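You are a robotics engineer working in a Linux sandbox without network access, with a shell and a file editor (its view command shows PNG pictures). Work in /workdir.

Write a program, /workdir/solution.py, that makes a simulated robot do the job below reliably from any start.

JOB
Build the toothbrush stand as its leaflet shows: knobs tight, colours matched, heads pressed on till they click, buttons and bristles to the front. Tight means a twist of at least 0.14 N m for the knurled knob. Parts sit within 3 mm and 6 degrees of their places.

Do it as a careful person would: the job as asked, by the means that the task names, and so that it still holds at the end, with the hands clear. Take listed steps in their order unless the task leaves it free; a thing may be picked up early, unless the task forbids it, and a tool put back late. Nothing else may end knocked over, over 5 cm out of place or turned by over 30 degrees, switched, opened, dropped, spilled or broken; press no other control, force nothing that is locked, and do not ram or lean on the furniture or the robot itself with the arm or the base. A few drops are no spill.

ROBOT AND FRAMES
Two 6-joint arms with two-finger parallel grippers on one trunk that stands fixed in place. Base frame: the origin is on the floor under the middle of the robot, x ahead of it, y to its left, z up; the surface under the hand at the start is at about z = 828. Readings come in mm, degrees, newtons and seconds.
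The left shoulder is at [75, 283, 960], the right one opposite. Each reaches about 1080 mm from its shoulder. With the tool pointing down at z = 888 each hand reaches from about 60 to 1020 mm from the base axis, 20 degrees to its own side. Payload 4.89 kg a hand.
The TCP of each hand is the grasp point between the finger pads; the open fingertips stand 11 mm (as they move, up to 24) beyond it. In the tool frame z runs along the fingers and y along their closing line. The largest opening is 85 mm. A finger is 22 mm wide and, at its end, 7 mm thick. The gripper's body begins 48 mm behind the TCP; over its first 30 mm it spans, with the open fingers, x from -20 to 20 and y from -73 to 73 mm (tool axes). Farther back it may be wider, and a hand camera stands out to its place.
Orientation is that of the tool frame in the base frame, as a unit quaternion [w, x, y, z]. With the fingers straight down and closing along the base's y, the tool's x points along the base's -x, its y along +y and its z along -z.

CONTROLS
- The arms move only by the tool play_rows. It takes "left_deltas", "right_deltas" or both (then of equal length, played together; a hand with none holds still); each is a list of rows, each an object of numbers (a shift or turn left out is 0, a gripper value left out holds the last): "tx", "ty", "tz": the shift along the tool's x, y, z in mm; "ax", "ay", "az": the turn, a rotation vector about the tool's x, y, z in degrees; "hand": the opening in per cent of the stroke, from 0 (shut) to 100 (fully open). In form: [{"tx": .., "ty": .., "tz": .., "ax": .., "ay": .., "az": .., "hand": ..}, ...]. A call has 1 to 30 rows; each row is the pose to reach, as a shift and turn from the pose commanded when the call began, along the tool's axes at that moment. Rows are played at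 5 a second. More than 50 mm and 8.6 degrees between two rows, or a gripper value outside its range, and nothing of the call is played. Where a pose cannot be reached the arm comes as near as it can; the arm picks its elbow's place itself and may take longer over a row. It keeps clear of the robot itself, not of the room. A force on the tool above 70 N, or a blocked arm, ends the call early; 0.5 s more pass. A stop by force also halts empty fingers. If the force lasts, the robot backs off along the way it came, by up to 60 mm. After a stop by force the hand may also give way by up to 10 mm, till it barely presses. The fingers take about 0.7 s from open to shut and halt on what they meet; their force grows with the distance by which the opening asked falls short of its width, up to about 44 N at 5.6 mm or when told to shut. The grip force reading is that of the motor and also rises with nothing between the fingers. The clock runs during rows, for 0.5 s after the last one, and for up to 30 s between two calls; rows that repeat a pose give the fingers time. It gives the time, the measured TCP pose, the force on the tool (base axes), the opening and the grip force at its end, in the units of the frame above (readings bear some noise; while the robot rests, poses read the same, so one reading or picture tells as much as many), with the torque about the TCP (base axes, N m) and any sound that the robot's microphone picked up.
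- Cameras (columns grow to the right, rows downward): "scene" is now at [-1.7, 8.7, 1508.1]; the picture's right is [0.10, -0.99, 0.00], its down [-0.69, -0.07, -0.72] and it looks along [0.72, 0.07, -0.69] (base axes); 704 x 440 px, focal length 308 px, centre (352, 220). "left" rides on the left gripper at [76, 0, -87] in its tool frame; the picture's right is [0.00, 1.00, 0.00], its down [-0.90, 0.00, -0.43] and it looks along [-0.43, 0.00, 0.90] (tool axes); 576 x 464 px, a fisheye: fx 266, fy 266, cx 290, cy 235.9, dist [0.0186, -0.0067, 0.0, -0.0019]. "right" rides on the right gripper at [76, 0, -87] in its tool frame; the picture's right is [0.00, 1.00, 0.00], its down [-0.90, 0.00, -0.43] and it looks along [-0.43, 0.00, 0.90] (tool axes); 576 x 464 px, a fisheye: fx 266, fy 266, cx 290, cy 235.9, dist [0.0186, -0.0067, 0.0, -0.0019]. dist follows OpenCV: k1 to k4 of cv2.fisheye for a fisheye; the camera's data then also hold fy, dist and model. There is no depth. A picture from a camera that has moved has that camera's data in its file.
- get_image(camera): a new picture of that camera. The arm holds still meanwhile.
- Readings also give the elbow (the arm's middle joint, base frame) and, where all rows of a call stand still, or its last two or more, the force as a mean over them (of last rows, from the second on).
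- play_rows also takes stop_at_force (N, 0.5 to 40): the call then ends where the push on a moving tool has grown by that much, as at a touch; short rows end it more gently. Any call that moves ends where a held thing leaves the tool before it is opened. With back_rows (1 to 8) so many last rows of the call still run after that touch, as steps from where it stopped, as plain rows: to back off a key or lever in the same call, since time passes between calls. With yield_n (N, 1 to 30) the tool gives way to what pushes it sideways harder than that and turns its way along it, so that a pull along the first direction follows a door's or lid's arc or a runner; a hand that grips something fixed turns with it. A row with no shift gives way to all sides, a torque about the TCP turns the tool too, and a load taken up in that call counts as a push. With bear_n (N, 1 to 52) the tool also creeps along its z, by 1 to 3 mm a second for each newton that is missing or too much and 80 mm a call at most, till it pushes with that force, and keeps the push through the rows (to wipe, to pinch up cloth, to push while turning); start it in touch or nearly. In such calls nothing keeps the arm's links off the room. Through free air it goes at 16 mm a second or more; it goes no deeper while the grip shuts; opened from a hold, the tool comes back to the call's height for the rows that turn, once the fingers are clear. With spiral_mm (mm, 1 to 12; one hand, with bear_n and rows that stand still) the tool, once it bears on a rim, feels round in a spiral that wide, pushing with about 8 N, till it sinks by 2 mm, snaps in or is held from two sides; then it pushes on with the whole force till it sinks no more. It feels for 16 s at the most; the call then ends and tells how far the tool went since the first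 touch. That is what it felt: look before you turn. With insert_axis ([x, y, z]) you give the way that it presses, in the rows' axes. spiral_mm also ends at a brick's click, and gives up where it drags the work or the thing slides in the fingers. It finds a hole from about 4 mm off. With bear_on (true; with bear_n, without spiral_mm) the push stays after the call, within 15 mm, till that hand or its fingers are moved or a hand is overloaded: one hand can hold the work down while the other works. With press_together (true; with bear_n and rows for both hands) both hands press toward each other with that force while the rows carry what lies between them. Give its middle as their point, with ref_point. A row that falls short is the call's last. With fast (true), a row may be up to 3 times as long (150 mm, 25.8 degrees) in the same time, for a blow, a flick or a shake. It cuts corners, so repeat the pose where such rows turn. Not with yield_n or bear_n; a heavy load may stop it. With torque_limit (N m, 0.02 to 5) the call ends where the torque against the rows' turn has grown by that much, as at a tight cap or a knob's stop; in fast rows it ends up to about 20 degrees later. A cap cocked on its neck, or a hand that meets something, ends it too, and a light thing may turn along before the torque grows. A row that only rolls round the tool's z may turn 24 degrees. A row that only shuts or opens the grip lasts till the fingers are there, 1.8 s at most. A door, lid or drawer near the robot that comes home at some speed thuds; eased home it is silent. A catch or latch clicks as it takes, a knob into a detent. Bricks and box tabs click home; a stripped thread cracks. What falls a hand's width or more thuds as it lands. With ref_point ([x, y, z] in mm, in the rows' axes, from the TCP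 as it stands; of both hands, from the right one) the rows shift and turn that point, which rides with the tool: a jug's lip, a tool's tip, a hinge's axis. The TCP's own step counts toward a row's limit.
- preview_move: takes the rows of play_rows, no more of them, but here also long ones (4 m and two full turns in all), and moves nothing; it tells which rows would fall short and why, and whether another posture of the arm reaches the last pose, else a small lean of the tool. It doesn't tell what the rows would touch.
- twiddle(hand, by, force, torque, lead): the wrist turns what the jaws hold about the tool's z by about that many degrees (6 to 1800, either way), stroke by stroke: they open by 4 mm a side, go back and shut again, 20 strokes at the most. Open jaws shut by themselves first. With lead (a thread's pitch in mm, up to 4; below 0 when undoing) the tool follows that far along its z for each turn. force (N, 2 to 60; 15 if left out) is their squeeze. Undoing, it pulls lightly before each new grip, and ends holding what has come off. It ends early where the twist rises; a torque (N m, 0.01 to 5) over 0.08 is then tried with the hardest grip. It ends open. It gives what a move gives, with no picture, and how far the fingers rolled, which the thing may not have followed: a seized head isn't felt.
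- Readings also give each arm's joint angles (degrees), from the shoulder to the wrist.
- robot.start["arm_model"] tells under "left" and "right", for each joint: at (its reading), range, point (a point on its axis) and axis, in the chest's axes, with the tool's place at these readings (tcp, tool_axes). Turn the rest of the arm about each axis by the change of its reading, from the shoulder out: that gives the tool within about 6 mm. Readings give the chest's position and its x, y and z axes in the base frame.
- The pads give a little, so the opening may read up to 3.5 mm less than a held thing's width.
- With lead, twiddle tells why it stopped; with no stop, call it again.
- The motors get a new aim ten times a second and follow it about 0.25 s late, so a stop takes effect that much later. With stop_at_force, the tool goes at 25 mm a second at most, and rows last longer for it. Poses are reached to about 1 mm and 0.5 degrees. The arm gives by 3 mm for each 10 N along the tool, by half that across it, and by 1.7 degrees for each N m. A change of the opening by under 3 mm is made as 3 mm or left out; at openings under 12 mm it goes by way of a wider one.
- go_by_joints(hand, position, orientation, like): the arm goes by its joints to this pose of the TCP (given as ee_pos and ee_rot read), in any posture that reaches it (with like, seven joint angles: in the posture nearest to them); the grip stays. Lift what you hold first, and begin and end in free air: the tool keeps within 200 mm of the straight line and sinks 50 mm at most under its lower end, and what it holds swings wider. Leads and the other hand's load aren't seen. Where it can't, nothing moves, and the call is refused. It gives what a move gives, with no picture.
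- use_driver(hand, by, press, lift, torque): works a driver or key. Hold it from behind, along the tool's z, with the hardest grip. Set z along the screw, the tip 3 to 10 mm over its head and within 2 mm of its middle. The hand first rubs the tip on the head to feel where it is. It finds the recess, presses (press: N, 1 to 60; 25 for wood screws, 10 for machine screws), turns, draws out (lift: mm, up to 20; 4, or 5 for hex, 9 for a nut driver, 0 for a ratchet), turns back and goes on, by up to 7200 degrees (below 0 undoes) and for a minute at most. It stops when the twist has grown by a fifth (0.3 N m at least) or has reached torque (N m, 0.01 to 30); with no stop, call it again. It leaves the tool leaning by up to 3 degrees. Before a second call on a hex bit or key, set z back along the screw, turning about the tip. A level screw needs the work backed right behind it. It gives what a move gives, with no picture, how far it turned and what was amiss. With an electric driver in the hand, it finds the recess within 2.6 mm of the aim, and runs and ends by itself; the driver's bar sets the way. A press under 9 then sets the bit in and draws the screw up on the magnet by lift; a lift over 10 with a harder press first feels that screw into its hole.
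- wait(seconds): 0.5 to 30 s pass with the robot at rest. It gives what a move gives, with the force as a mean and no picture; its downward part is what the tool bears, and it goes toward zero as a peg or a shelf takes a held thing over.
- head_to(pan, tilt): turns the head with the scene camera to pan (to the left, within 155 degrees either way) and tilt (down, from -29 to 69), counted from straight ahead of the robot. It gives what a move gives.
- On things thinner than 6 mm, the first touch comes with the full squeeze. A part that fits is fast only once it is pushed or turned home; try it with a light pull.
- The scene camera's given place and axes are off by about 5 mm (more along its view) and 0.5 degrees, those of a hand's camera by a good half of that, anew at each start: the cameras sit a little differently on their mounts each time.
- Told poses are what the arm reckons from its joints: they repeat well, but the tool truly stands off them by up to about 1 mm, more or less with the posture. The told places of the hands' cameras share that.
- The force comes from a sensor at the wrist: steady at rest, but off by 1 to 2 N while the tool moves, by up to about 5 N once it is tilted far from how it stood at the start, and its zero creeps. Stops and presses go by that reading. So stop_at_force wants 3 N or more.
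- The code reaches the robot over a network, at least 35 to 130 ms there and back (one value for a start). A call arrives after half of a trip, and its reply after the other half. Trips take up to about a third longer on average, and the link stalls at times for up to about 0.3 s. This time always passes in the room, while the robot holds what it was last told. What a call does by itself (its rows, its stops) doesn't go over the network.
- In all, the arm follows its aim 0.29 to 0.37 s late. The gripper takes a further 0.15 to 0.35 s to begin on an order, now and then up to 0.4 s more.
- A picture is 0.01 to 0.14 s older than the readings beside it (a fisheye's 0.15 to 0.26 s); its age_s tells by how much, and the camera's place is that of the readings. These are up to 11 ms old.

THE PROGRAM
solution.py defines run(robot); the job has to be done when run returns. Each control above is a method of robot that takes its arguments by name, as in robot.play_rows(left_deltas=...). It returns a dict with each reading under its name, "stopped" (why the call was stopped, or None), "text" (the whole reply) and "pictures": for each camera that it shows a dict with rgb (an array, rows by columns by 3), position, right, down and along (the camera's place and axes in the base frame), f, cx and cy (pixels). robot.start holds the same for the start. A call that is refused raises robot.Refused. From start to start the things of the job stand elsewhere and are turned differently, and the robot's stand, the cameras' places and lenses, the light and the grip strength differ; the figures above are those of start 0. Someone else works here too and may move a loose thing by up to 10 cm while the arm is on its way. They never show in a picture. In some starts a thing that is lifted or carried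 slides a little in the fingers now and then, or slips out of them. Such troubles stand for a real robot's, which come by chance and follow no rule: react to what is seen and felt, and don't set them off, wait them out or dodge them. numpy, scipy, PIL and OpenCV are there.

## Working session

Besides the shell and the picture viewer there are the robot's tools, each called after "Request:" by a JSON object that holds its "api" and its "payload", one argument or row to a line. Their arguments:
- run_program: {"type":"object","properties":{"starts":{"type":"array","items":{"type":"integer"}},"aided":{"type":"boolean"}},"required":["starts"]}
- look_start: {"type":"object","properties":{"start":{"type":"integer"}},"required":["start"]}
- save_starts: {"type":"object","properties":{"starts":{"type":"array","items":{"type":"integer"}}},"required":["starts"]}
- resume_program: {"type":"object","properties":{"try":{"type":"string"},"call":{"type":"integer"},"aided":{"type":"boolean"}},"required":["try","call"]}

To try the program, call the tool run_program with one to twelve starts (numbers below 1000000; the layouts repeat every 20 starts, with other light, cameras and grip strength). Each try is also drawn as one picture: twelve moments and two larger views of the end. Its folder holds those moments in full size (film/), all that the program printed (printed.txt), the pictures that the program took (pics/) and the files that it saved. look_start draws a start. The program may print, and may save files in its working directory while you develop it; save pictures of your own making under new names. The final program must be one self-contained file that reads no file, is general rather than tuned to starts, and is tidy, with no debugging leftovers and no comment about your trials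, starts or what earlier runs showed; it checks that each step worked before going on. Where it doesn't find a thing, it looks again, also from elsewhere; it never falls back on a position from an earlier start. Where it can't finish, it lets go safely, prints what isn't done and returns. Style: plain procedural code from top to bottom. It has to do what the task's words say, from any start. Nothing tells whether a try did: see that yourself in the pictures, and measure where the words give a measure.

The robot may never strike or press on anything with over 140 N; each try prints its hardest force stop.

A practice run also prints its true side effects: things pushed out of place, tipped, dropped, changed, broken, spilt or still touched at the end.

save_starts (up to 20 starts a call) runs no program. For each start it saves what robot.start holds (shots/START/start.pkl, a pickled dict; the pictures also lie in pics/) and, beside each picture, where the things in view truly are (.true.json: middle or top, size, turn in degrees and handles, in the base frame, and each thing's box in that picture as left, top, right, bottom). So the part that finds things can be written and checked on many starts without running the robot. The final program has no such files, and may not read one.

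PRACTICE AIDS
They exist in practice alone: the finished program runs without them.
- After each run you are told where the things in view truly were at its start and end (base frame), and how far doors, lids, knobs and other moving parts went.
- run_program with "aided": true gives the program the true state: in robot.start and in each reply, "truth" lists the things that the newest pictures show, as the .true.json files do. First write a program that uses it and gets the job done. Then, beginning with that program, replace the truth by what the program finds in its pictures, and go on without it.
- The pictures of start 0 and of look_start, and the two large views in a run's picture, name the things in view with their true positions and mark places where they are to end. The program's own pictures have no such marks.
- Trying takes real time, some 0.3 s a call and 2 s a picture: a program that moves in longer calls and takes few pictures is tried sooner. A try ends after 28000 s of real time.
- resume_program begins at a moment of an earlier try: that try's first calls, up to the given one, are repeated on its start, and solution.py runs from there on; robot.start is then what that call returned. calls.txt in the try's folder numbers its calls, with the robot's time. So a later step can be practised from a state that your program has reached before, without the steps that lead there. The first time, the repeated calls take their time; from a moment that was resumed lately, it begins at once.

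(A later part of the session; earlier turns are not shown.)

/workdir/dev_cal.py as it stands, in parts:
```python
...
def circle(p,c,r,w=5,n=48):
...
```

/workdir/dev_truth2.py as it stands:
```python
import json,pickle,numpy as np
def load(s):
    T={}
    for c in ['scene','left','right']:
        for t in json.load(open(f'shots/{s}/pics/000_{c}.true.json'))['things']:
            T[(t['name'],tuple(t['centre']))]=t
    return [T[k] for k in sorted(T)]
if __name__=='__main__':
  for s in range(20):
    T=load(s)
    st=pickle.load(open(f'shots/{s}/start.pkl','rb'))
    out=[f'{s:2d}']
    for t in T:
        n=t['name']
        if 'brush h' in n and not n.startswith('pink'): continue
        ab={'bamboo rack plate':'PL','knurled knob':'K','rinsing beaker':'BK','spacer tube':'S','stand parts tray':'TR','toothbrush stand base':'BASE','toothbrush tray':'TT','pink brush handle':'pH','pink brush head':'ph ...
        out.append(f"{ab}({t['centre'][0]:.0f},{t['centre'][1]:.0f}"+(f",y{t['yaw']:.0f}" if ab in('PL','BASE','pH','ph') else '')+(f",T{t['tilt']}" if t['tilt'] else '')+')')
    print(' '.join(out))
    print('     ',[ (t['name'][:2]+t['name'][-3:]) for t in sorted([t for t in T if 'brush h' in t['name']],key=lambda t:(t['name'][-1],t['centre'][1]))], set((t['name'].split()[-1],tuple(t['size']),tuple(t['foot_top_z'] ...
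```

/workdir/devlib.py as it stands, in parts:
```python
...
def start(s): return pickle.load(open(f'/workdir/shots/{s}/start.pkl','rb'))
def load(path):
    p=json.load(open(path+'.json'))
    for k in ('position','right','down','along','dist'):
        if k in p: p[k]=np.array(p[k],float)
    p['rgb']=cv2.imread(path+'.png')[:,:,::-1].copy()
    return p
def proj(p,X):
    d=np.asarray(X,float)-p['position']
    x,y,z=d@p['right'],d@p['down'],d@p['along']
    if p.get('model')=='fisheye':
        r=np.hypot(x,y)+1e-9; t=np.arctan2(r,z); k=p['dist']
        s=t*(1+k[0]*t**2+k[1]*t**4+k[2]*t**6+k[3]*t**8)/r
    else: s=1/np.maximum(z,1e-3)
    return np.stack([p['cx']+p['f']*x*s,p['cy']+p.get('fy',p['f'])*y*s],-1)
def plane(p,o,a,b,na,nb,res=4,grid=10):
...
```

View /workdir/v/a.png

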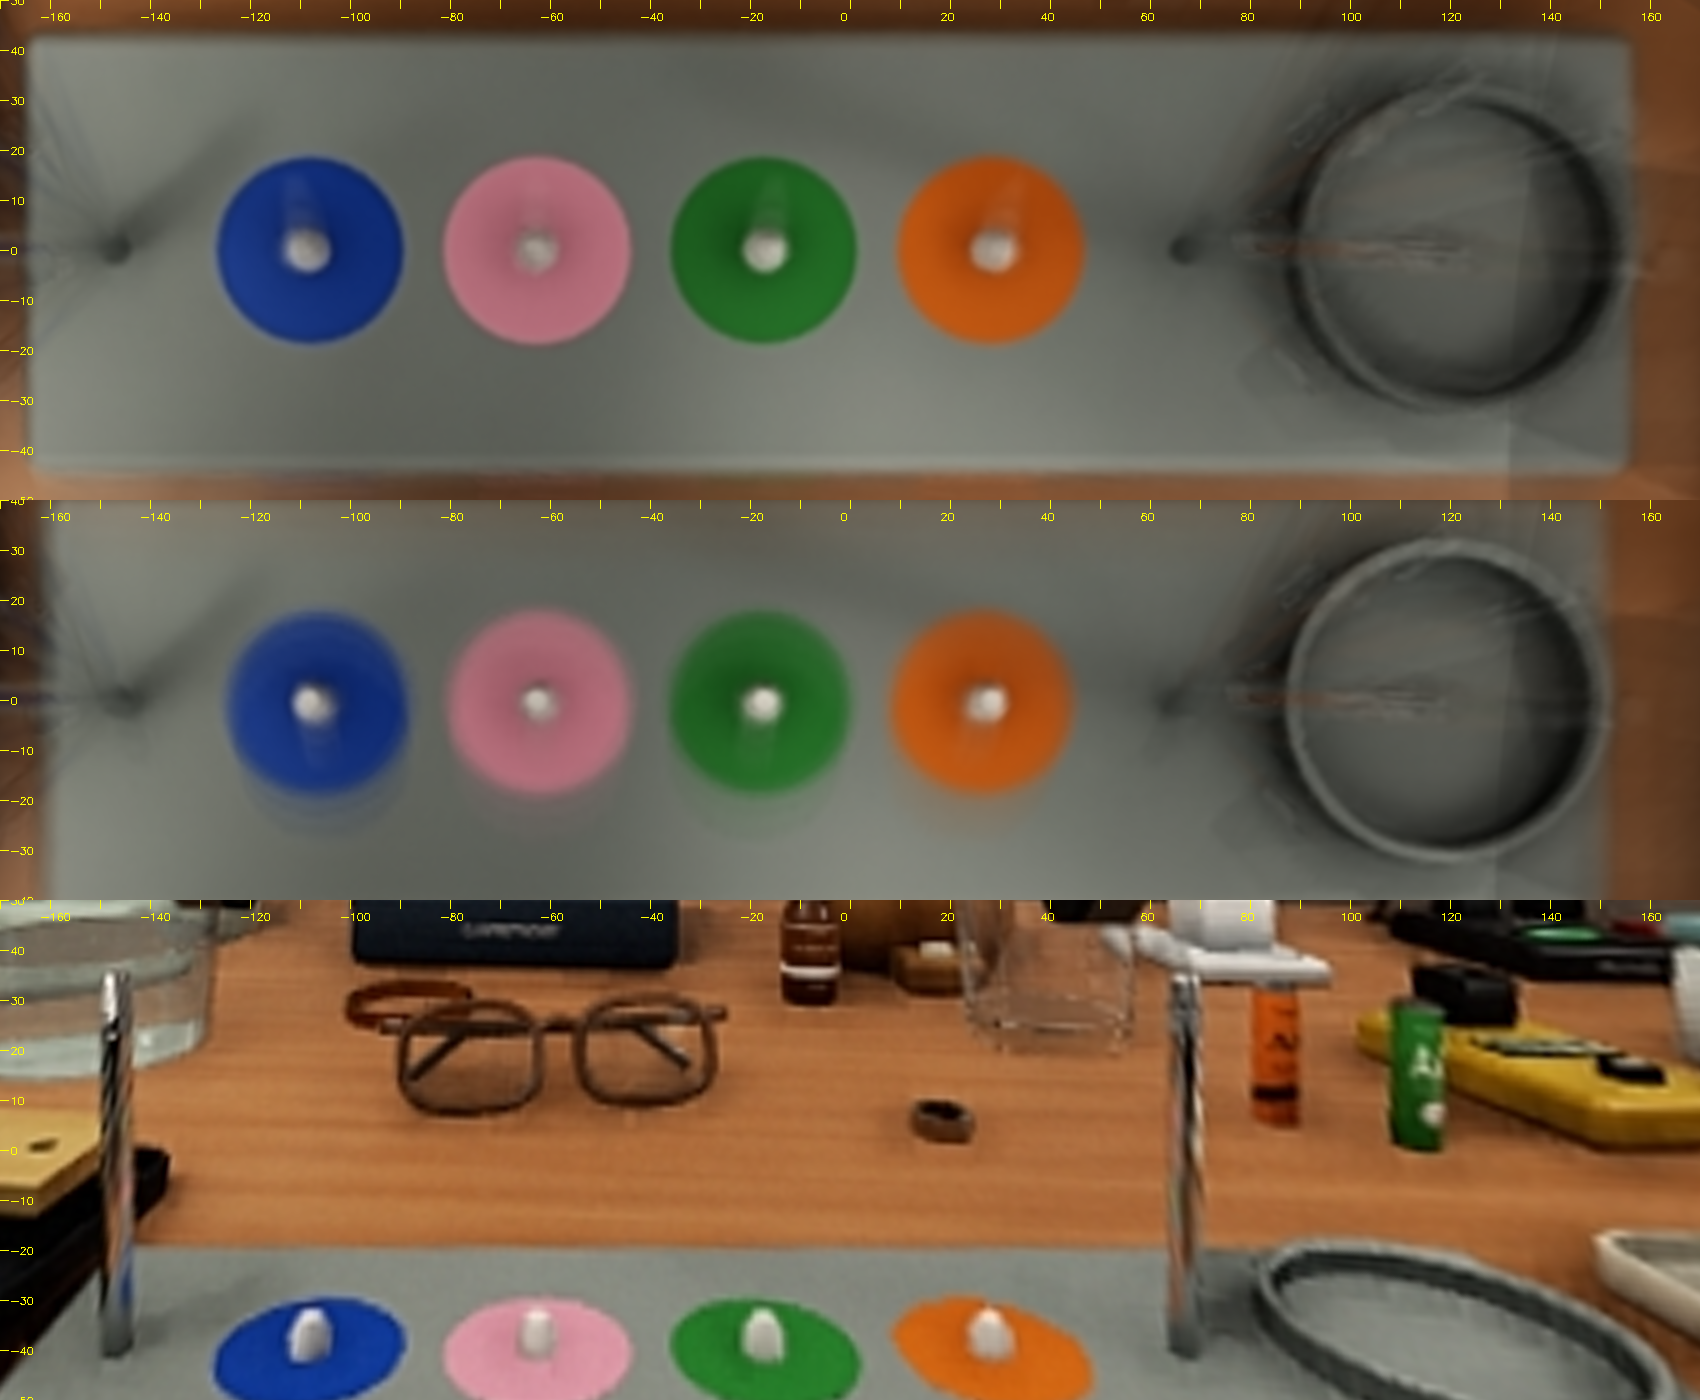

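```bash
cd /workdir; python3 -c "
from devlib import *
d='runs/003_start2/pics/'
r=[plane(load(d+n+'_left'),[800,520,960],[1,0,0],[0,0,-1],200,200,res=1.5,grid=20) for n in '000 027 032'.split()]
r=[(255*(x/255.)**0.7).astype('uint8') for x in r]
p=start(2)['pictures']['scene']
t=plane(p,[850,100,828],[0,-1,0],[-1,0,0],900,300,res=1,grid=50)
cv2.imwrite('v/a.png',np.vstack([np.hstack(r),t]))
"
```

```text
(no output)
```

View /workdir/v/a.png

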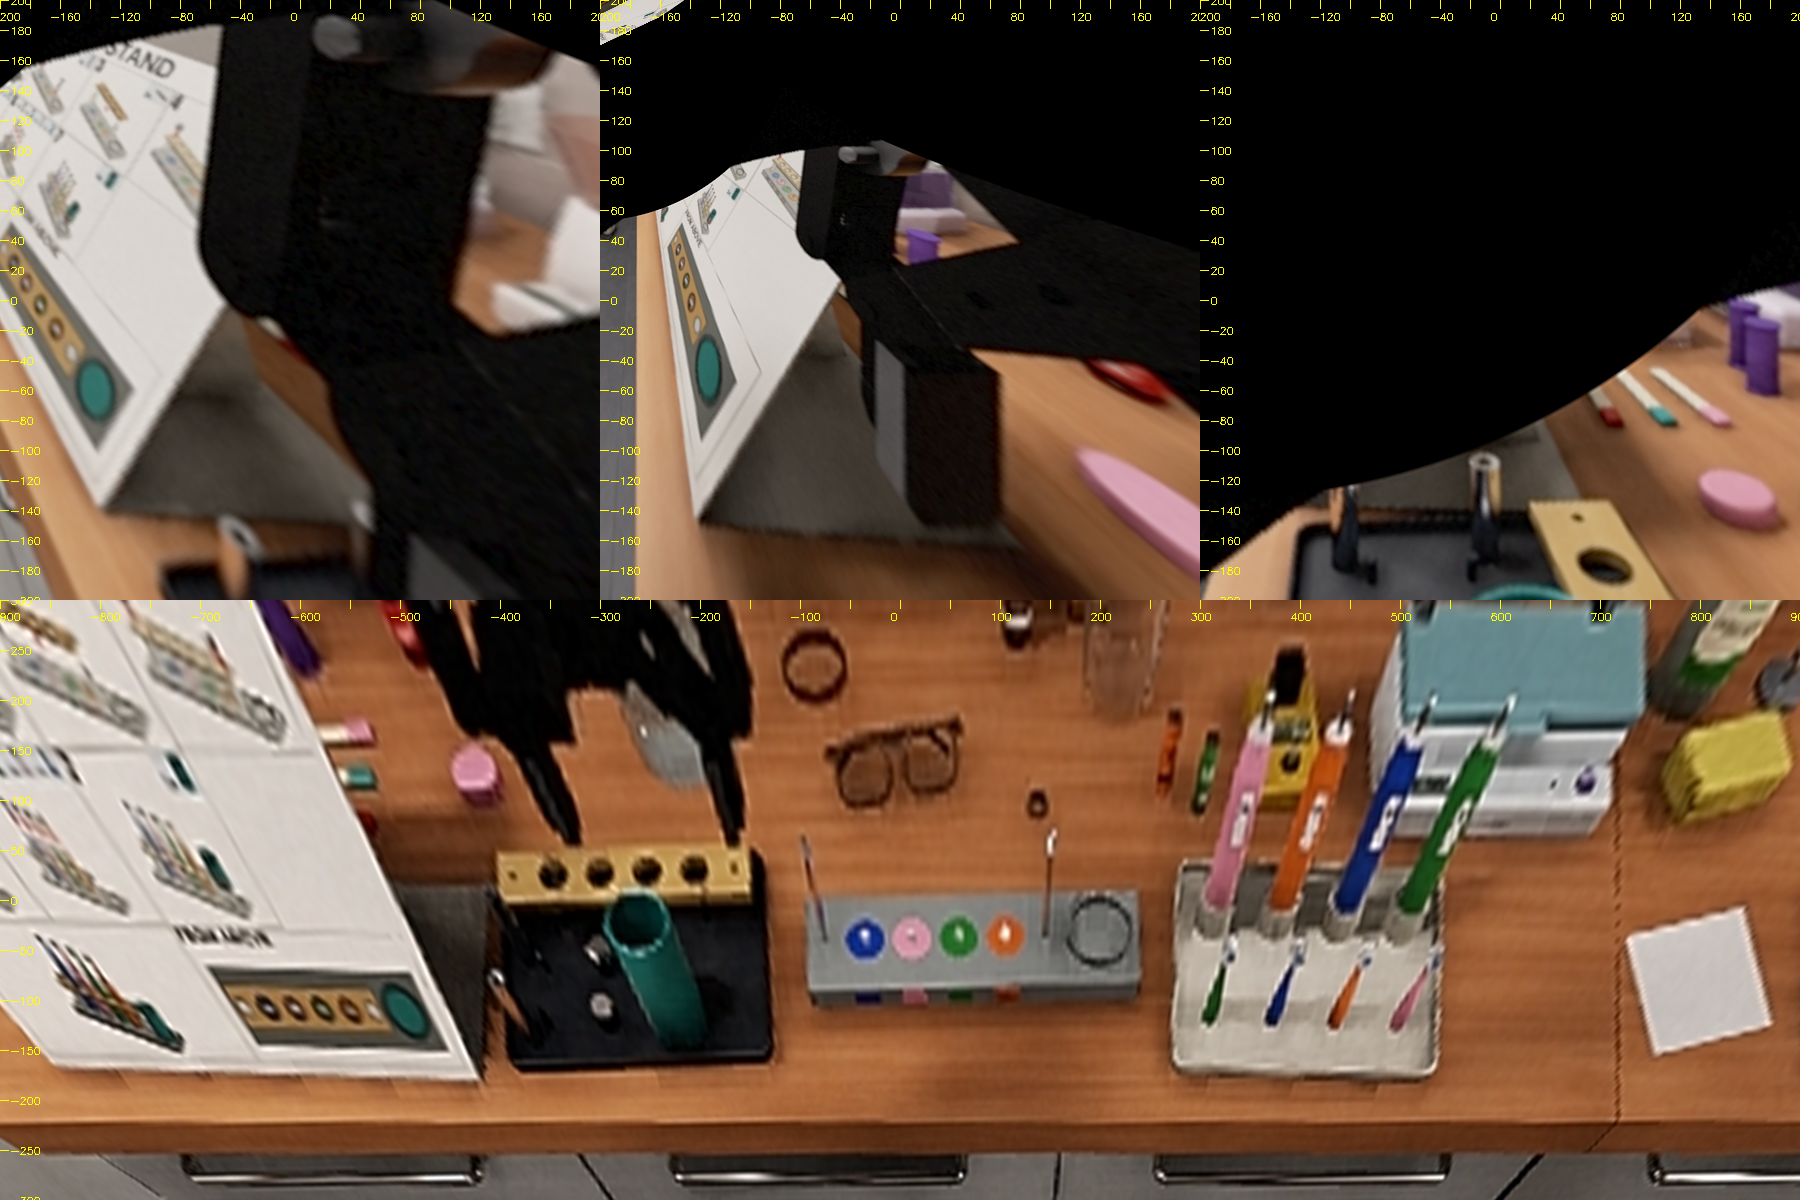

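```bash
cd /workdir; cat > dev_col.py <<'E'
from devlib import *
from dev_truth2 import load as truth
from collections import defaultdict
D=defaultdict(list)
def hsv(c): 
    h=cv2.cvtColor(np.float32(c)[None,None]/255,cv2.COLOR_RGB2HSV)[0,0]; return [h[0],h[1],h[2]]
for s in range(20):
    T=truth(s); st=start(s)
    b=[t for t in T if 'base' in t['name']][0]; a=np.array([np.cos(np.radians(b['yaw'])),np.sin(np.radians(b['yaw'])),0]); n=np.array([-a[1],a[0],0])
    c=np.r_[b['centre'][:2],850.5]-36*a
    ring=lambda c,r:np.array([c+r*np.array([np.cos(t),np.sin(t),0]) for t in np.arange(0,6.2,.4)])
    P={k:ring(c+a*45*(i-1.5),10) for i,k in enumerate(['blue','pink','green','orange'])}
    P['grey']=np.array([c+a*i+n*j for i in range(-90,90,15) for j in(-31,31)])
    P['wood']=np.array([c+a*i+n*j for i in range(-90,90,15) for j in(-75,75)])
    for t in T:
        m=np.array(t['centre'])
        if 'plate' in t['name']:
            a2=np.array([np.cos(np.radians(t['yaw'])),np.sin(np.radians(t['yaw'])),0]); P['plate']=np.array([m+[0,0,4]+a2*i+[j,0,0] for i in(-92,-45,0,45,92) for j in(-10,0,10)])
        if 'beaker' in t['name']: P['beaker']=ring(m+[0,0,20],10)
        if 'handle' in t['name']: P['h'+t['name'][:2]]=np.array([m+[0,0,z] for z in range(-40,40,5)])
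    for cam,p in st['pictures'].items():
        for k,X in P.items():
            uv=proj(p,X); H,W=p['rgb'].shape[:2]
            if (uv<5).any() or (uv[:,0]>W-5).any() or (uv[:,1]>H-5).any(): continue
            if cam!='scene' and (np.hypot(*(uv-[290,236]).T).max()>250 or uv[:,1].max()>290): continue
            col=np.median(p['rgb'][uv[:,1].round().astype(int),uv[:,0].round().astype(int)],0)
            if col.max()>25: D[k].append(hsv(col))
for k,v in D.items():
    v=np.array(v); h=v[:,0].copy()
    if k in('pink','hpi','orange','wood','hor'): h=(h+180)%360-180
    print(k,len(v),'H',np.percentile(h,[0,5,50,95,100]).round(),'S',np.percentile(v[:,1],[0,5,50,95,100]).round(2),'V',np.percentile(v[:,2],[0,5,50,95,100]).round(2))
E
python3 dev_col.py
```

```text
blue 53 H [193. 216. 224. 229. 230.] S [0.09 0.23 0.84 0.93 0.95] V [0.37 0.39 0.51 0.7  0.74]
pink 52 H [-172.  -83.  -16.   -7.   -2.] S [0.05 0.12 0.33 0.42 0.43] V [0.4  0.56 0.75 0.94 0.97]
green 52 H [111. 115. 123. 146. 194.] S [0.08 0.18 0.63 0.71 0.76] V [0.28 0.31 0.41 0.61 0.61]
orange 51 H [-129.   16.   23.   28.   29.] S [0.05 0.35 0.78 0.91 0.92] V [0.42 0.57 0.71 0.89 0.95]
grey 44 H [  5.  40.  91. 205. 245.] S [0.02 0.03 0.08 0.17 0.52] V [0.22 0.36 0.47 0.69 0.76]
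wood 36 H [16. 23. 24. 27. 28.] S [0.51 0.56 0.65 0.7  0.72] V [0.44 0.46 0.59 0.69 0.77]
plate 33 H [33. 34. 39. 45. 58.] S [0.43 0.44 0.53 0.6  0.69] V [0.32 0.48 0.74 0.87 0.89]
hbl 26 H [224. 224. 226. 234. 273.] S [0.2  0.27 0.74 0.88 0.9 ] V [0.24 0.26 0.45 0.67 0.69]
hgr 25 H [ 46.  68. 116. 127. 135.] S [0.19 0.32 0.61 0.72 0.84] V [0.17 0.21 0.31 0.54 0.56]
hor 26 H [16. 18. 21. 25. 26.] S [0.46 0.57 0.82 0.92 0.96] V [0.38 0.52 0.69 0.87 0.9 ]
hpi 28 H [-36. -27. -12.  -2.  -1.] S [0.23 0.24 0.34 0.45 0.48] V [0.56 0.6  0.74 0.9  0.93]
beaker 30 H [166. 167. 173. 182. 183.] S [0.67 0.68 0.76 0.85 0.99] V [0.13 0.19 0.28 0.37 0.38]
```

```bash
mkdir -p /workdir/src; cd /workdir/src; cat > a_head.py <<'E'
"""Builds the toothbrush stand: spacers, rack plate, knobs, handles, heads, beaker.

Lengths are in mm, angles in degrees, forces in N. A pose is [x, y, z, yaw, tilt]: the tool
points down, is tilted about its closing line (towards its camera's side) and then yawed.
"""
import cv2
import numpy as np
from scipy.optimize import least_squares
from scipy.spatial.transform import Rotation

# The kit. Places on the base run along it from the middle of its four discs.
BASE_THICK = 22.5
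DISCS = (-67.5, -22.5, 22.5, 67.5)
DISC_RADIUS = 18.5
RODS = (-106.0, 106.0)
ROD_HEIGHT = 74.5
RING = 159.0
TRAY_FLOOR = 4.0
SIZE = {  # radius and height
    "spacer": (7.5, 55.0), "knob": (11.0, 18.0), "beaker": (28.0, 85.0),
    "handle": (13.0, 150.0), "head": (7.0, 68.0), "plate": (24.0, 8.0),
}
COLOURS = ("blue", "pink", "green", "orange")
HUES = {  # middle hue, its tolerance, least saturation
    "blue": (225, 25, 0.40), "pink": (340, 24, 0.16), "green": (122, 30, 0.35),
    "orange": (20, 14, 0.66), "teal": (174, 18, 0.45), "bamboo": (42, 10, 0.33),
}

# The robot.
UPPER_ARM, FOREARM, ARM_OFFSET, WRIST, TOOL = 425.0, 392.2, 134.0, 100.0, 242.0
STROKE = 85.0
UP = np.array([0.0, 0.0, 1.0])

state = {}


class Trouble(Exception):
    """A step did not work."""


# ---------------------------------------------------------------- geometry

def heading(angle):
    return np.array([np.cos(np.radians(angle)), np.sin(np.radians(angle)), 0.0])


def wrap(angle):
    return (angle + 180.0) % 360.0 - 180.0


def yaw_axes(yaw):
    return np.stack([heading(yaw), heading(yaw + 90), UP], 1)


def tool_axes(pose):
    c, s = np.cos(np.radians(pose[4])), np.sin(np.radians(pose[4]))
    return yaw_axes(pose[3]) @ np.array([[-c, 0, -s], [0, 1, 0], [s, 0, -c]])


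def make_pose(point, yaw, tilt=0.0):
    return np.array([point[0], point[1], point[2], yaw, tilt], float)


def raised(pose, height):
    return pose + np.array([0, 0, height, 0, 0])


def on_base(along, height=0.0, across=0.0):
    """A point given in the frame of the stand's base; across is positive towards its back."""
    base = state["base"]
    return base["at"] + yaw_axes(base["yaw"]) @ np.array([along, across, height])

E
cat > b_arm.py <<'E'

# ---------------------------------------------------------------- arm and room model

def arm_shape(hand, pose):
    """Returns the reach to spare (below 0: out of reach) and balls that cover the arm."""
    axes, shoulder = tool_axes(pose), state["shoulder"][hand]
    side = 1.0 if hand == "left" else -1.0
    wrist = pose[:3] - TOOL * axes[:, 2]
    out = wrist - shoulder
    radius = max(np.hypot(out[0], out[1]), ARM_OFFSET + 1)
    azimuth = np.degrees(np.arctan2(out[1], out[0]) + side * np.arcsin(ARM_OFFSET / radius))
    normal = heading(azimuth + 90)
    link = np.cross(axes[:, 2], normal)
    link /= np.linalg.norm(link)
    knuckle = wrist - WRIST * link
    forearm_end = knuckle + side * ARM_OFFSET * normal
    span = forearm_end - shoulder
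    length = np.linalg.norm(span)
    roll = np.degrees(np.arctan2(link @ axes[:, 1], -link @ axes[:, 0]))
    roll = abs(pose[3] - azimuth + wrap(-roll - pose[3] + azimuth))
    spare = min(UPPER_ARM + FOREARM - 6 - length, length - 250, 5 * (170 - roll))
    foot = min((length ** 2 + UPPER_ARM ** 2 - FOREARM ** 2) / (2 * length), UPPER_ARM)
    elbow = shoulder + (span * foot + np.cross(span, normal) * np.sqrt(UPPER_ARM ** 2 - foot ** 2)) / length
    centres = [wrist, knuckle, (knuckle + forearm_end) / 2]
    centres += [forearm_end + (elbow - forearm_end) * k for k in (0, 0.15, 0.3, 0.45)]
    return spare, np.c_[centres, np.full(len(centres), 56.0)]


def fingertip(opening):
    """How far the fingertips stand beyond the TCP."""
    return np.sqrt(57.15 ** 2 - (opening / 2 - 5.4) ** 2) - 32.6


def gripper_shape(opening):
    """Balls (x, y, z, radius) that cover the gripper, in the tool frame."""
    opening = round(opening)
    if opening not in state["shapes"]:
        half, tip = opening / 2, fingertip(opening)
        knee = np.array([57 + 0.11 * opening, -64 - 0.28 * opening])
        rods = [  # from (y, z), to (y, z), radius, half width
            ((half + 3.5, tip - 3.5), (half + 3.5, tip - 36), 3.5, 8),
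            ((half + 9, tip - 9), (half + 9, tip - 36), 4, 6),
            ((half + 9, tip - 43), (half + 27, tip - 51), 6.5, 9),
            ((half + 27, tip - 51), knee, 6.5, 9),
            ((half + 8, tip - 46), (14, -80), 6, 14),
            (knee, (30, -84), 6.5, 3),
            ((6, -59), (32, -84), 10, 11),
        ]
        balls = []
        for start, end, radius, width in rods:
            count = int(np.hypot(*np.subtract(end, start)) / radius) + 2
            for y, z in np.linspace(start, end, count):
                balls += [(x, s * y, z, radius) for x in (-width, 0, width) for s in (-1, 1)]
        balls += [(x, y, -110, 12) for x in (-27, 0, 27) for y in (-20, 20)]
        balls += [(0, 0, z, 41) for z in (-125, -150, -175, -200)]
        balls += [(-46, y, z, 13) for y in (-9, 9) for z in (-92, -105, -118)]
        balls += [(78, 0, -100, 21), (55, 0, -114, 11)]
        state["shapes"][opening] = np.array(balls, float)
    return state["shapes"][opening]


def block(centre, half, yaw=0.0, corner=0.0, axes=None):
    """An obstacle: a box whose upright edges may be rounded."""
    axes = yaw_axes(yaw) if axes is None else axes
    return np.r_[centre, axes.ravel(), half, corner]


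def post(foot, radius, height):
    return block(foot + UP * height / 2, (radius, radius, height / 2), corner=radius)


def distances(points, blocks):
    """Signed distance of each point from the nearest of the blocks."""
    blocks = np.asarray(blocks)
    local = np.abs((points[None] - blocks[:, None, :3]) @ blocks[:, 3:12].reshape(-1, 3, 3))
    corner = blocks[:, None, 15]
    beyond = local - blocks[:, None, 12:15]
    flat = beyond[..., :2] + corner[..., None]
    side = np.linalg.norm(np.maximum(flat, 0), axis=2) + np.minimum(flat.max(2), 0) - corner
    top = beyond[..., 2]
    return (np.hypot(np.maximum(side, 0), np.maximum(top, 0)) + np.minimum(np.maximum(side, top), 0)).min(0)


def clearance(hand, pose, balls, blocks):
    """Returns the reach to spare and the least gap between arm, gripper or load and the blocks."""
    spare, arm = arm_shape(hand, pose)
    centres = np.r_[pose[:3] + balls[:, :3] @ tool_axes(pose).T, arm[:, :3]]
    return spare, (distances(centres, blocks) - np.r_[balls[:, 3], arm[:, 3] + 10]).min()

E
cat > c_move.py <<'E'

# ---------------------------------------------------------------- moving

def call(name, **arguments):
    reply = getattr(state["robot"], name)(**arguments)
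    state["reply"] = reply
    return reply


def measured(hand):
    """The TCP's place and the tool's axes, as last read."""
    reply = state["reply"]
    w, x, y, z = reply[hand + "_ee_rot"]
    return np.array(reply[hand + "_ee_pos"], float), Rotation.from_quat([x, y, z, w]).as_matrix()


def pose_of(hand):
    place, axes = measured(hand)
    joints = state["reply"][hand + "_joint angles"]
    rough = (joints[6] - joints[0]) * (1 if hand == "left" else -1)
    yaw = rough + wrap(np.degrees(np.arctan2(-axes[0, 1], axes[1, 1])) - rough)
    return make_pose(place, yaw, np.degrees(np.arctan2(-axes[:, 2] @ heading(yaw), -axes[2, 2])))


def opening_of(hand):
    return float(np.clip(state["reply"][hand + "_opening"], 0, STROKE))


def force_on(hand):
    return np.array(state["reply"][hand + "_contact_force"], float)


def make_row(shift, turn=(0, 0, 0)):
    return dict(zip(("tx", "ty", "tz", "ax", "ay", "az"), map(float, np.r_[shift, turn])))


def play(hand, rows, **options):
    return call("play_rows", **{hand + "_deltas": rows}, **options)


def play_poses(hand, poses, opening=None, **options):
    """Plays the poses as rows; returns why the arm was stopped, or None."""
    for first in range(0, len(poses), 30):
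        place, axes = measured(hand)
        rows = [make_row(axes.T @ (pose[:3] - place),
                         Rotation.from_matrix(axes.T @ tool_axes(pose)).as_rotvec(degrees=True))
                for pose in poses[first:first + 30]]
        if opening is not None:
            rows[0]["hand"] = 100 * opening / STROKE
        if play(hand, rows, **options)["stopped"]:
            return state["reply"]["stopped"]
    return None


def spaced(waypoints, step, turn=7.0):
    """Poses along the waypoints, a step apart at most, closer together at both ends."""
    waypoints = np.array(waypoints)
    legs = np.diff(waypoints, axis=0)
    lengths = np.maximum(np.linalg.norm(legs[:, :3], axis=1) / step, np.linalg.norm(legs[:, 3:], axis=1) / turn)
    poses = []
    for start, leg, length in zip(waypoints, legs, lengths):
        count = int(np.ceil(length))
        poses += [start + leg * k / count for k in range(1, count + 1)]
    return poses or [waypoints[-1]]


def glide(hand, waypoints, opening=None, step=40.0, **options):
    """Moves through the waypoints and comes to rest; returns why it was stopped, or None."""
    start = pose_of(hand)
    poses = [start] + spaced([start] + list(waypoints), step)
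    eased = [0.7 * poses[0] + 0.3 * poses[1]] + poses[1:-1] + [0.3 * poses[-2] + 0.7 * poses[-1]]
    return play_poses(hand, eased + [poses[-1]] * 2, opening, **options)


def settle(hand, pose):
    """Takes out what is left between the pose reached and the pose wanted."""
    for _ in range(4):
        place, axes = measured(hand)
        turn = Rotation.from_matrix(axes.T @ tool_axes(pose)).magnitude()
        if np.linalg.norm(pose[:3] - place) < 0.25 and np.degrees(turn) < 0.2:
            return
        play_poses(hand, spaced([pose_of(hand), pose], 20) + [pose] * 2)


def shift(hand, by, step=8.0, **options):
    """Shifts the tool in a straight line; returns why it was stopped, or None."""
    by = measured(hand)[1].T @ np.asarray(by, float)
    count = int(np.clip(np.ceil(np.linalg.norm(by) / step), 1, 29))
    rows = [make_row(by * k / count) for k in range(1, count + 1)]
    return play(hand, rows + rows[-1:], **options)["stopped"]


def set_opening(hand, opening):
    """Opens or shuts the fingers; returns the opening reached."""
    play(hand, [{"hand": 100 * opening / STROKE}] * 3)
    return opening_of(hand)


def within_reach(hand, pose, spare=15.0):
    """The pose, drawn in towards the shoulder as far as the arm's reach asks."""
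    pose = pose.copy()
    inward = state["shoulder"][hand][:2] - pose[:2]
    for _ in range(30):
        if arm_shape(hand, pose)[0] >= spare:
            break
        pose[:2] += 10 * inward / np.linalg.norm(inward)
    return pose


def travel(hand, goal, opening=None, load=None):
    """Goes to the goal by a way that keeps arm, gripper and load clear of everything known."""
    start, blocks = pose_of(hand), obstacles()
    balls = gripper_shape(opening_of(hand))
    if opening is not None:
        balls = np.r_[balls, gripper_shape(opening)]
    if load is not None:
        balls = np.r_[balls, load]
    ends = [clearance(hand, pose, balls, blocks) for pose in (start, goal)]
    least_spare = min(0.0, ends[0][0], ends[1][0]) - 1
    ways = [[goal]]
    for height in max(start[2], goal[2]) + np.array([0, 25, 50, 80, 120, 160, 220]):
        above = [within_reach(hand, raised(pose, height - pose[2]), 3) for pose in (start, goal)]
        middle = (above[0] + above[1]) / 2
        middle[:2] += 0.2 * (state["shoulder"][hand][:2] * (1, 0) - middle[:2])
        ways += [above + [goal], [above[0], middle, above[1], goal]]
    best = (-np.inf, None)
    for way in ways:
        worst = np.inf
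        for pose in spaced([start] + way, 12, 6):
            spare, gap = clearance(hand, pose, balls, blocks)
            wanted = min([25.0] + [end[1] + 0.15 * np.linalg.norm(pose[:3] - at[:3])
                                   for end, at in zip(ends, (start, goal))])
            worst = min(worst, gap - wanted, -100 if spare < least_spare else np.inf)
            if worst <= best[0]:
                break
        if worst > best[0]:
            best = (worst, way)
        if best[0] > -1:
            break
    if best[0] < -18:
        raise Trouble("no clear way for the %s hand" % hand)
    stopped = glide(hand, best[1], opening, 40 if load is None else 30)
    if stopped:
        raise Trouble("the %s hand was stopped on its way: %s" % (hand, stopped))

E
cat > d_see.py <<'E'

# ---------------------------------------------------------------- pictures

def make_view(picture):
    axes = np.stack([picture["right"], picture["down"], picture["along"]], 1)
    rgb = picture["rgb"].astype(np.float32) / 255
    view = {"rgb": rgb, "told": (np.array(picture["position"], float), axes),
            "focal": np.array([picture["f"], picture.get("fy", picture["f"])]),
            "centre": np.array([picture["cx"], picture["cy"]]),
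            "dist": picture["dist"] if picture.get("model") == "fisheye" else None,
            "free": np.ones(rgb.shape[:2], np.float32)}
    return mounted(view, np.zeros(6))


def mounted(view, error):
    """The view with its camera shifted and turned on its mount by the given error."""
    place, axes = view["told"]
    return dict(view, place=place + axes @ error[:3],
                axes=axes @ Rotation.from_rotvec(error[3:], degrees=True).as_matrix())


def project(view, points):
    local = (np.asarray(points) - view["place"]) @ view["axes"]
    if view["dist"] is None:
        scale = 1 / np.maximum(local[..., 2], 1e-3)
    else:
        radius = np.hypot(local[..., 0], local[..., 1]) + 1e-9
        angle = np.minimum(np.arctan2(radius, local[..., 2]), 1.6)
        scale = angle * np.polyval(np.r_[view["dist"][::-1], 1], angle ** 2) / radius
    return view["centre"] + view["focal"] * local[..., :2] * scale[..., None]


def sample(view, points, layer="rgb"):
    """What the picture shows at a grid (rows by columns by 3) of points in the room."""
    pixels = project(view, points).astype(np.float32)
    mode = cv2.INTER_CUBIC if layer == "rgb" else cv2.INTER_LINEAR
    return cv2.remap(view[layer], pixels[..., 0], pixels[..., 1], mode)


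def cover(view, centres, radii):
    """Marks the pixels that the given balls hide."""
    ranges = np.linalg.norm(centres - view["place"], axis=1)
    for pixel, radius, distance in zip(project(view, centres), radii, ranges):
        if distance > 1.5 * radius:
            size = view["focal"][0] * np.arcsin(radius / distance)
            cv2.circle(view["free"], (int(pixel[0]), int(pixel[1])), int(1.1 * size + 3), 0.0, -1)


def hand_view(hand, picture):
    view = mounted(make_view(picture), state["mount"][hand])
    view["tool"] = place, axes = measured(hand)
    rows, columns = np.indices(view["free"].shape)
    view["free"][np.hypot(columns - view["centre"][0], rows - view["centre"][1]) > 1.06 * view["focal"][0]] = 0
    balls = gripper_shape(opening_of(hand))
    balls = balls[balls[:, 0] < 40]
    cover(view, place + balls[:, :3] @ axes.T, balls[:, 3])
    return view


def look(camera):
    picture = call("get_image", camera=camera)["pictures"][camera]
    return make_view(picture) if camera == "scene" else hand_view(camera, picture)


def level_grid(centre, half_x, half_y, cell):
    """Points of a level plane; rows run along x and columns along y."""
    x, y = np.meshgrid(np.arange(-half_x, half_x + cell / 2, cell),
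                       np.arange(-half_y, half_y + cell / 2, cell), indexing="ij")
    return np.stack([x, y, 0 * x], -1) + centre


def shade(rgb, name):
    """From 0 to 1: how well the pixels fit a named colour."""
    hue, saturation, value = np.moveaxis(cv2.cvtColor(np.clip(rgb, 1e-3, 1).astype(np.float32), cv2.COLOR_RGB2HSV), -1, 0)
    if name == "black":
        return np.clip((0.24 - value) / 0.08, 0, 1)
    if name == "grey":
        return np.clip((0.32 - saturation) / 0.1, 0, 1) * np.clip((value - 0.15) / 0.06, 0, 1)
    if name == "white":
        return np.clip((0.30 - saturation) / 0.1, 0, 1) * np.clip((value - 0.40) / 0.15, 0, 1)
    middle, tolerance, least = HUES[name]
    return (np.clip((tolerance - np.abs(wrap(hue - middle))) / 4 + 0.5, 0, 1)
            * np.clip((saturation - least) / 0.1 + 0.5, 0, 1) * np.clip((value - 0.06) / 0.05, 0, 1))


def smooth(layer, sigma):
    return cv2.GaussianBlur(layer.astype(np.float32), (0, 0), sigma)


def match(grid, probes, yaws):
    """Finds a pattern on a level grid. A probe is (layer, along, across); returns place, yaw, mean."""
    cell = grid[1, 0, 0] - grid[0, 0, 0]
    pad = int(max(np.hypot(along, across) for _, along, across in probes) / cell) + 2
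    padded = {id(layer): np.pad(layer, pad) for layer, _, _ in probes}
    rows, columns = grid.shape[:2]
    best = (None, 0.0, -np.inf)
    for yaw in yaws:
        total = np.zeros((rows, columns), np.float32)
        for layer, along, across in probes:
            i, j = np.round((along * heading(yaw) + across * heading(yaw + 90))[:2] / cell).astype(int) + pad
            total += padded[id(layer)][i:i + rows, j:j + columns]
        if total.max() / len(probes) > best[2]:
            best = (grid.reshape(-1, 3)[total.argmax()].copy(), float(yaw), total.max() / len(probes))
    return best


def ring_points(centre, radius, count):
    """Points of a level circle, with their outward normals."""
    normals = np.array([heading(360 * k / count) for k in range(count)])
    return centre + radius * normals, normals


def find_edges(view, points, normals, reach, inside):
    """Looks along each normal for the edge where the colour `inside` ends.

    Returns the edge points and which of them were seen clearly.
    """
    steps = np.arange(-reach - 1.5, reach + 1.51, 0.15)
    grid = points[:, None] + normals[:, None] * steps[None, :, None]
    rgb = sample(view, grid)
    inner, outer = rgb[:, :8].mean(1), rgb[:, -8:].mean(1)
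    change = outer - inner
    contrast = np.linalg.norm(change, axis=1) + 1e-6
    mix = ((rgb - inner[:, None]) * change[:, None]).sum(2) / contrast[:, None] ** 2
    slope = cv2.GaussianBlur(np.gradient(mix, axis=1).astype(np.float32), (15, 1), 3)
    peak = slope.max(1, keepdims=True)
    near = np.abs(steps[None] - steps[slope.argmax(1)][:, None]) < 2.0
    weight = np.maximum(slope - 0.3 * peak, 0) * near + 1e-9
    offsets = (weight * steps).sum(1) / weight.sum(1)
    fits_in, fits_out = shade(inner[None], inside)[0], shade(outer[None], inside)[0]
    clear = (fits_in > 0.4) & (contrast > 0.06) & (fits_out < fits_in + 0.01) & (sample(view, grid, "free").min(1) > 0.9)
    return points + normals * offsets[:, None], clear


def fit_circle(view, centre, radius, inside, reaches=(6, 3, 2)):
    """Fits a level circle to a colour's edge; returns its centre, radius and the share that fits."""
    centre = np.array(centre, float)
    for reach in reaches:
        edges, clear = find_edges(view, *ring_points(centre, radius, 48), reach, inside)
        if clear.sum() < 10:
            return centre, radius, 0.0
        fit = least_squares(lambda q: np.hypot(*(edges[clear, :2] - q[:2]).T) - q[2],
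                            np.r_[centre[:2], radius], loss="cauchy", f_scale=0.1 * reach)
        centre[:2], radius = fit.x[:2], fit.x[2]
    return centre, radius, (np.abs(fit.fun) < 0.6).sum() / 48


# ---------------------------------------------------------------- finding the base

def spot_base(view):
    """Looks for four coloured discs in a row on grey; returns the base or None."""
    grid = level_grid((720, 20, state["table"] + BASE_THICK), 330, 480, 3.0)
    rgb, free = sample(view, grid), sample(view, grid, "free")
    colours = {name: smooth(shade(rgb, name) * free, 2) for name in COLOURS}
    coloured, grey = np.max(list(colours.values()), 0), smooth(shade(rgb, "grey") * free, 1)
    probes = [(coloured, along + dx, dy) for along in DISCS for dx, dy in ((-8, 0), (8, 0), (0, -8), (0, 8))]
    probes += [(grey, along, across) for along in (-100, -45, 0, 45, 100, 140, 180) for across in (-30, 30)]
    at, yaw, score = match(grid, probes, range(0, 360, 2))
    base = {"at": at, "yaw": wrap(yaw)}
    spots = [np.round((at + along * heading(yaw) - grid[0, 0])[:2] / 3).astype(int) for along in DISCS]
    spots = np.clip(spots, 0, np.array(grey.shape) - 1)
    base["colours"] = [max(COLOURS, key=lambda name: colours[name][i, j]) for i, j in spots]
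    return base if score > 0.6 and len(set(base["colours"])) == 4 else None


def disc_centres(view, reaches=(6, 3, 2)):
    """The centres of the discs that are seen well, by their index."""
    found = {}
    for index, (along, colour) in enumerate(zip(DISCS, state["base"]["colours"])):
        centre, radius, share = fit_circle(view, on_base(along), DISC_RADIUS, colour, reaches)
        if share > 0.6 and abs(radius - DISC_RADIUS) < 1.5:
            found[index] = centre
    return found


def fit_row(places, points):
    """Middle and yaw of a row whose members, at the given places along it, are at the points."""
    places, points = np.array(places, float), np.array(points)
    direction = (places - places.mean()) @ (points - points.mean(0))
    yaw = np.degrees(np.arctan2(direction[1], direction[0]))
    return points.mean(0) - places.mean() * heading(yaw), yaw


def fit_mount(hand, views):
    """Finds how the camera sits on its mount, and where the base is, from views of the discs."""
    base, error = state["base"], state["mount"][hand]
    for reaches in ((7, 4, 2), (3, 2)):
        seen = []
        for view in views:
            view = mounted(view, error)
            seen += [(view, DISCS[k], project(view, centre)) for k, centre in disc_centres(view, reaches).items()]
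        if len(seen) < 2.5 * len(views):
            return False

        def misses(q):
            pixels = [project(mounted(view, q[4:]), q[:3] + along * heading(q[3])) - pixel
                      for view, along, pixel in seen]
            return np.r_[np.ravel(pixels), q[4:7] * 0.1, q[7:] * 1.0]

        fit = least_squares(misses, np.r_[base["at"], base["yaw"], error], loss="soft_l1", f_scale=0.3)
        base["at"], base["yaw"], error = fit.x[:3], fit.x[3], fit.x[4:]
    if np.percentile(np.abs(fit.fun), 90) > 0.7:
        return False
    state["mount"][hand] = error
    state["level"][hand] = base["at"][2] - BASE_THICK
    return True

E
cat > ../build.sh <<'E'
#!/bin/bash
# build.sh MAIN : joins the parts into solution.py
cd /workdir/src; cat [a-y]_*.py > ../core.py; cat ../core.py "$1" > ../solution.py; python3 -m py_compile ../solution.py
E
chmod +x ../build.sh; echo > z_none.py; ../build.sh z_none.py; cd ..
cat > t_base.py <<'E'
import core as C, numpy as np, time
from devlib import start
from dev_truth2 import load as truth
def setup(st):
    C.state.clear(); C.state.update(reply=st,shapes={},table=828.,mount={h:np.zeros(6) for h in('left','right')},level={},
      shoulder={h:np.array(st['chest position'])+np.array(st['arm_model'][h]['point'][0]) for h in('left','right')})
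if __name__=='__main__':
  for s in range(20):
    st=start(s); setup(st); b=[t for t in truth(s) if 'base' in t['name']][0]
    c=np.r_[b['centre'][:2],850.5]-36*C.heading(b['yaw']); out=[]
    for cam in('scene','left','right'):
        v=C.make_view(st['pictures'][cam]) if cam=='scene' else C.hand_view(cam,st['pictures'][cam])
        t=time.time(); r=C.spot_base(v)
        out.append('none' if r is None else f"{(r['at']-c)[:2].round()} {C.wrap(r['yaw']-b['yaw']):.0f} {''.join(x[0] for x in r['colours'])}")
    print(s,out,round(time.time()-t,2), [(C.pose_of(h).round(1)[3:], np.round(C.arm_shape(h,C.pose_of(h))[1][3,:3])) for h in('left',)] if s<2 else '')
E
python3 t_base.py
```

```text
0 ['[ 7. -7.] 2 bpgo', '[-2.  5.] 0 bpgo', '[4. 2.] 0 bpgo'] 0.19 [(array([0., 0.]), array([ 509.,  470., 1336.]))]
1 ['[11.  5.] -2 bpgo', '[-4. -4.] -2 bpgo', '[2. 5.] 0 bpgo'] 0.19 [(array([0., 0.]), array([ 539.,  489., 1323.]))]
2 ['[6. 5.] 0 bpgo', 'none', '[-6. -7.] -2 bpgo'] 0.19 
3 ['[-3.  6.] -2 bpgo', '[-3. -3.] -2 bpgo', '[ 3. -3.] 0 bpgo'] 0.25 
4 ['[-19.  10.] 1 bpgo', 'none', 'none'] 0.19 
5 ['[10. -1.] 4 bpgo', '[ -8. -10.] -176 ogpb', 'none'] 0.19 
6 ['[-1. -3.] 3 bpgo', 'none', '[-4. -3.] 3 bpgo'] 0.19 
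7 ['[ -6. -11.] 1 bpgo', '[ 3. -5.] 1 bpgo', '[-3. -5.] 1 bpgo'] 0.2 
8 ['[ 7. -1.] -1 bpgo', '[-5.  2.] 1 bpgo', '[-2.  2.] 1 bpgo'] 0.19 
9 ['[8. 9.] 1 bpgo', '[-1.  0.] 1 bpgo', '[-1.  0.] -1 bpgo'] 0.19 
10 ['[-7. -8.] -2 bpgo', '[-1. -8.] 2 bpgo', '[-7. -5.] -2 bpgo'] 0.19 
11 ['[-2.  3.] 0 bpgo', 'none', '[-5.  6.] 0 bpgo'] 0.19 
12 ['[3. 9.] 0 bpgo', '[-3.  6.] 0 bpgo', '[3. 0.] 0 bpgo'] 0.25 
13 ['[-3. -5.] 0 bpgo', '[-0. -8.] 2 bpgo', '[-3. -2.] -4 bpgo'] 0.19 
14 ['[ 4. -4.] -1 bpgo', '[-2. -1.] -1 bpgo', '[ 1. -7.] -1 bpgo'] 0.21 
15 ['[4. 7.] -1 bpgo', '[-8.  1.] 1 bpgo', '[-2. -8.] 1 bpgo'] 0.19 
16 ['[ 5. -8.] 1 bpgo', 'none', '[-1.  1.] -1 bpgo'] 0.2 
17 ['[24.  7.] 0 bpgo', '[ -9. -11.] 0 bpgo', '[-0. -5.] 0 bpgo'] 0.27 
18 ['[21.  3.] 4 bpgo', '[-3. -3.] 4 bpgo', 'none'] 0.27 
19 ['[1. 6.] 1 bpgo', '[-5. -6.] 1 bpgo', 'none'] 0.28 
```

```bash
cd /workdir/src; cat > e_world.py <<'E'

# ---------------------------------------------------------------- what stands where

def parts_of(kind, **having):
    return [part for part in state["parts"]
            if part["kind"] == kind and all(part.get(key) == value for key, value in having.items())]


def part_blocks(part):
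    radius, height = SIZE[part["kind"]]
    at = part["at"]
    if part["kind"] == "plate":
        return [block(at + UP * height / 2, (120, radius, height / 2), part["yaw"])]
    if part["kind"] == "handle":
        return [post(at, radius, 116), post(at, 11, 130), post(at, 2.5, height)]
    if part["kind"] == "head":
        return [post(at, radius, height), block(at + UP * 61 + 6 * heading(part["yaw"] - 90), (7, 5, 7), part["yaw"])]
    return [post(at, radius, height)]


def obstacles(without=None):
    """Everything known that the hands have to keep clear of."""
    table = state["table"]
    blocks = [block((900, 0, table - 200), (520, 1500, 200))]
    if "base" in state:
        blocks.append(block(on_base(36, -BASE_THICK / 2), (162, 45, BASE_THICK / 2), state["base"]["yaw"]))
        blocks += [post(on_base(along), 3, ROD_HEIGHT) for along in RODS]
        blocks.append(post(on_base(RING), 32, 5))
    for part in state["parts"]:
        if part is not without and not part.get("held"):
            blocks += part_blocks(part)
    for tray in state["trays"].values():
        axes, height = yaw_axes(tray["yaw"]), tray["height"]
        for centre, half in (((128, 0), (2, 100)), ((0, 98), (130, 2))):
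            blocks += [block(np.r_[tray["at"][:2], table + height / 2] + sign * axes[:, :2] @ centre,
                             np.r_[half, height / 2], tray["yaw"]) for sign in (-1, 1)]
        blocks.append(block(np.r_[tray["at"][:2], table + 110] + 260 * axes[:, 1], (300, 100, 110), tray["yaw"]))
    if "leaflet" in state:
        axes = yaw_axes(state["leaflet"]["yaw"]) @ Rotation.from_euler("x", -34, degrees=True).as_matrix()
        blocks.append(block(state["leaflet"]["at"] + axes @ (-210, 10, 148), (215, 16, 156), axes=axes))
    return blocks


def park(hand):
    travel(hand, make_pose((380, 400 if hand == "left" else -400, state["table"] + 320), 0))


def viewpoint(hand, point, distance, yaw, tilt=0.0, load=None):
    """A free pose within reach whose tool points at the point from about that far away."""
    pose = make_pose(point, yaw, tilt)
    pose[:3] -= distance * tool_axes(pose)[:, 2]
    blocks = obstacles()
    balls = gripper_shape(STROKE) if load is None else np.r_[gripper_shape(opening_of(hand)), load]
    for height in range(0, 200, 15):
        tried = within_reach(hand, raised(pose, height), 25)
        if clearance(hand, tried, balls, blocks)[1] > 22:
            break
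    return tried


def calibrate(hand):
    """Looks at the discs from many sides to find the camera's true place on the hand."""
    views = []
    side = 1 if hand == "left" else -1
    for yaw, tilt, distance in ((0, 0, 170), (0, -28, 140), (70, 0, 115), (100, 22, 120),
                                (0, 12, 115), (-70, 25, 120), (-120, 0, 115), (-40, -15, 125)):
        travel(hand, viewpoint(hand, on_base(0), distance, side * yaw, tilt), STROKE)
        views.append(look(hand))
        if len(views) == 1:
            state["base"] = spot_base(views[0]) or state["base"]
    return fit_mount(hand, views)


def begin(robot):
    state.clear()
    start, hands = robot.start, ("left", "right")
    state.update(robot=robot, reply=start, shapes={}, parts=[], trays={}, level={}, table=828.0,
                 mount={hand: np.zeros(6) for hand in hands},
                 shoulder={hand: np.add(start["chest position"], start["arm_model"][hand]["point"][0]) for hand in hands})

E
cat > z_data.py <<'E'
import pickle
def keep(name,view):
    view=dict(view); view['rgb']=(view['rgb']*255).round().astype(np.uint8); view['free']=view['free'].astype(np.uint8)
    KEPT[name]=view
KEPT={}
def run(robot):
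    begin(robot); KEPT.clear()
    T=robot.start['truth']
    get=lambda n:[t for t in T if n in t['name']]
    state['base']=spot_base(make_view(robot.start['pictures']['scene']))
    plate=np.array(get('plate')[0]['centre']); py=get('plate')[0]['yaw']
    tray=plate-65*heading(py+90)
    H=np.mean([t['centre'] for t in get('handle')],0); hy=get('handle')[0]['yaw']
    for t in get('handle'): state['parts'].append(dict(kind='handle',at=np.array(t['centre'])-[0,0,75],yaw=t['yaw']))
    for t in get('beaker'): state['parts'].append(dict(kind='beaker',at=np.array(t['centre'])-[0,0,42],yaw=t['yaw']))
    state['leaflet']=dict(at=np.r_[tray[:2]+[-105,140],828],yaw=-90)
    park('right')
    print(calibrate('left'),state['mount']['left'].round(2),state['base'])
    for n,(pt,dist,yaw,tilt) in dict(a=(on_base(0)*[1,0,1]+[0,state['base']['at'][1]+200,0],240,0,0),b=(tray+[60,0,0],200,0,0),c=(tray+[0,0,0],130,0,0),d=(tray+[0,0,0],130,90,0),e=(tray+[0,-20,0],130,-90,10)).items():
        travel('left',viewpoint('left',pt,dist,yaw,tilt)); keep('L'+n,look('left'))
        if n=='b': T=state['reply']['truth']
    for k,t in enumerate(get('spacer')+get('knob')):
        top=np.array(t['centre'])+[0,0,t['size'][2]/2]
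        pose=make_pose(top+[0,0,70],90 if top[1]>tray[1]+30 else 0)
        pose[2]=max(pose[2],955)
        travel('left',pose,40); keep('P%d'%k,look('left')); KEPT['P%d'%k]['truth']=state['reply']['truth']
    park('left')
    print(calibrate('right'),state['mount']['right'].round(2),state['base'])
    for n,(pt,dist,yaw,tilt) in dict(a=(on_base(0)*[1,0,1]+[0,state['base']['at'][1]-300,0],260,0,0),b=(H+[-40,0,-50],200,0,0),c=(H+[-60,0,0],160,0,-30),d=(H+[0,0,0],120,-90,0)).items():
        travel('right',viewpoint('right',pt,dist,yaw,tilt),85); keep('R'+n,look('right'))
    pickle.dump(dict(views=KEPT,truth=T,base=state['base'],mount=state['mount'],level=state['level']),open('data.pkl','wb'))
E
../build.sh z_data.py
```

```text
(no output)
```

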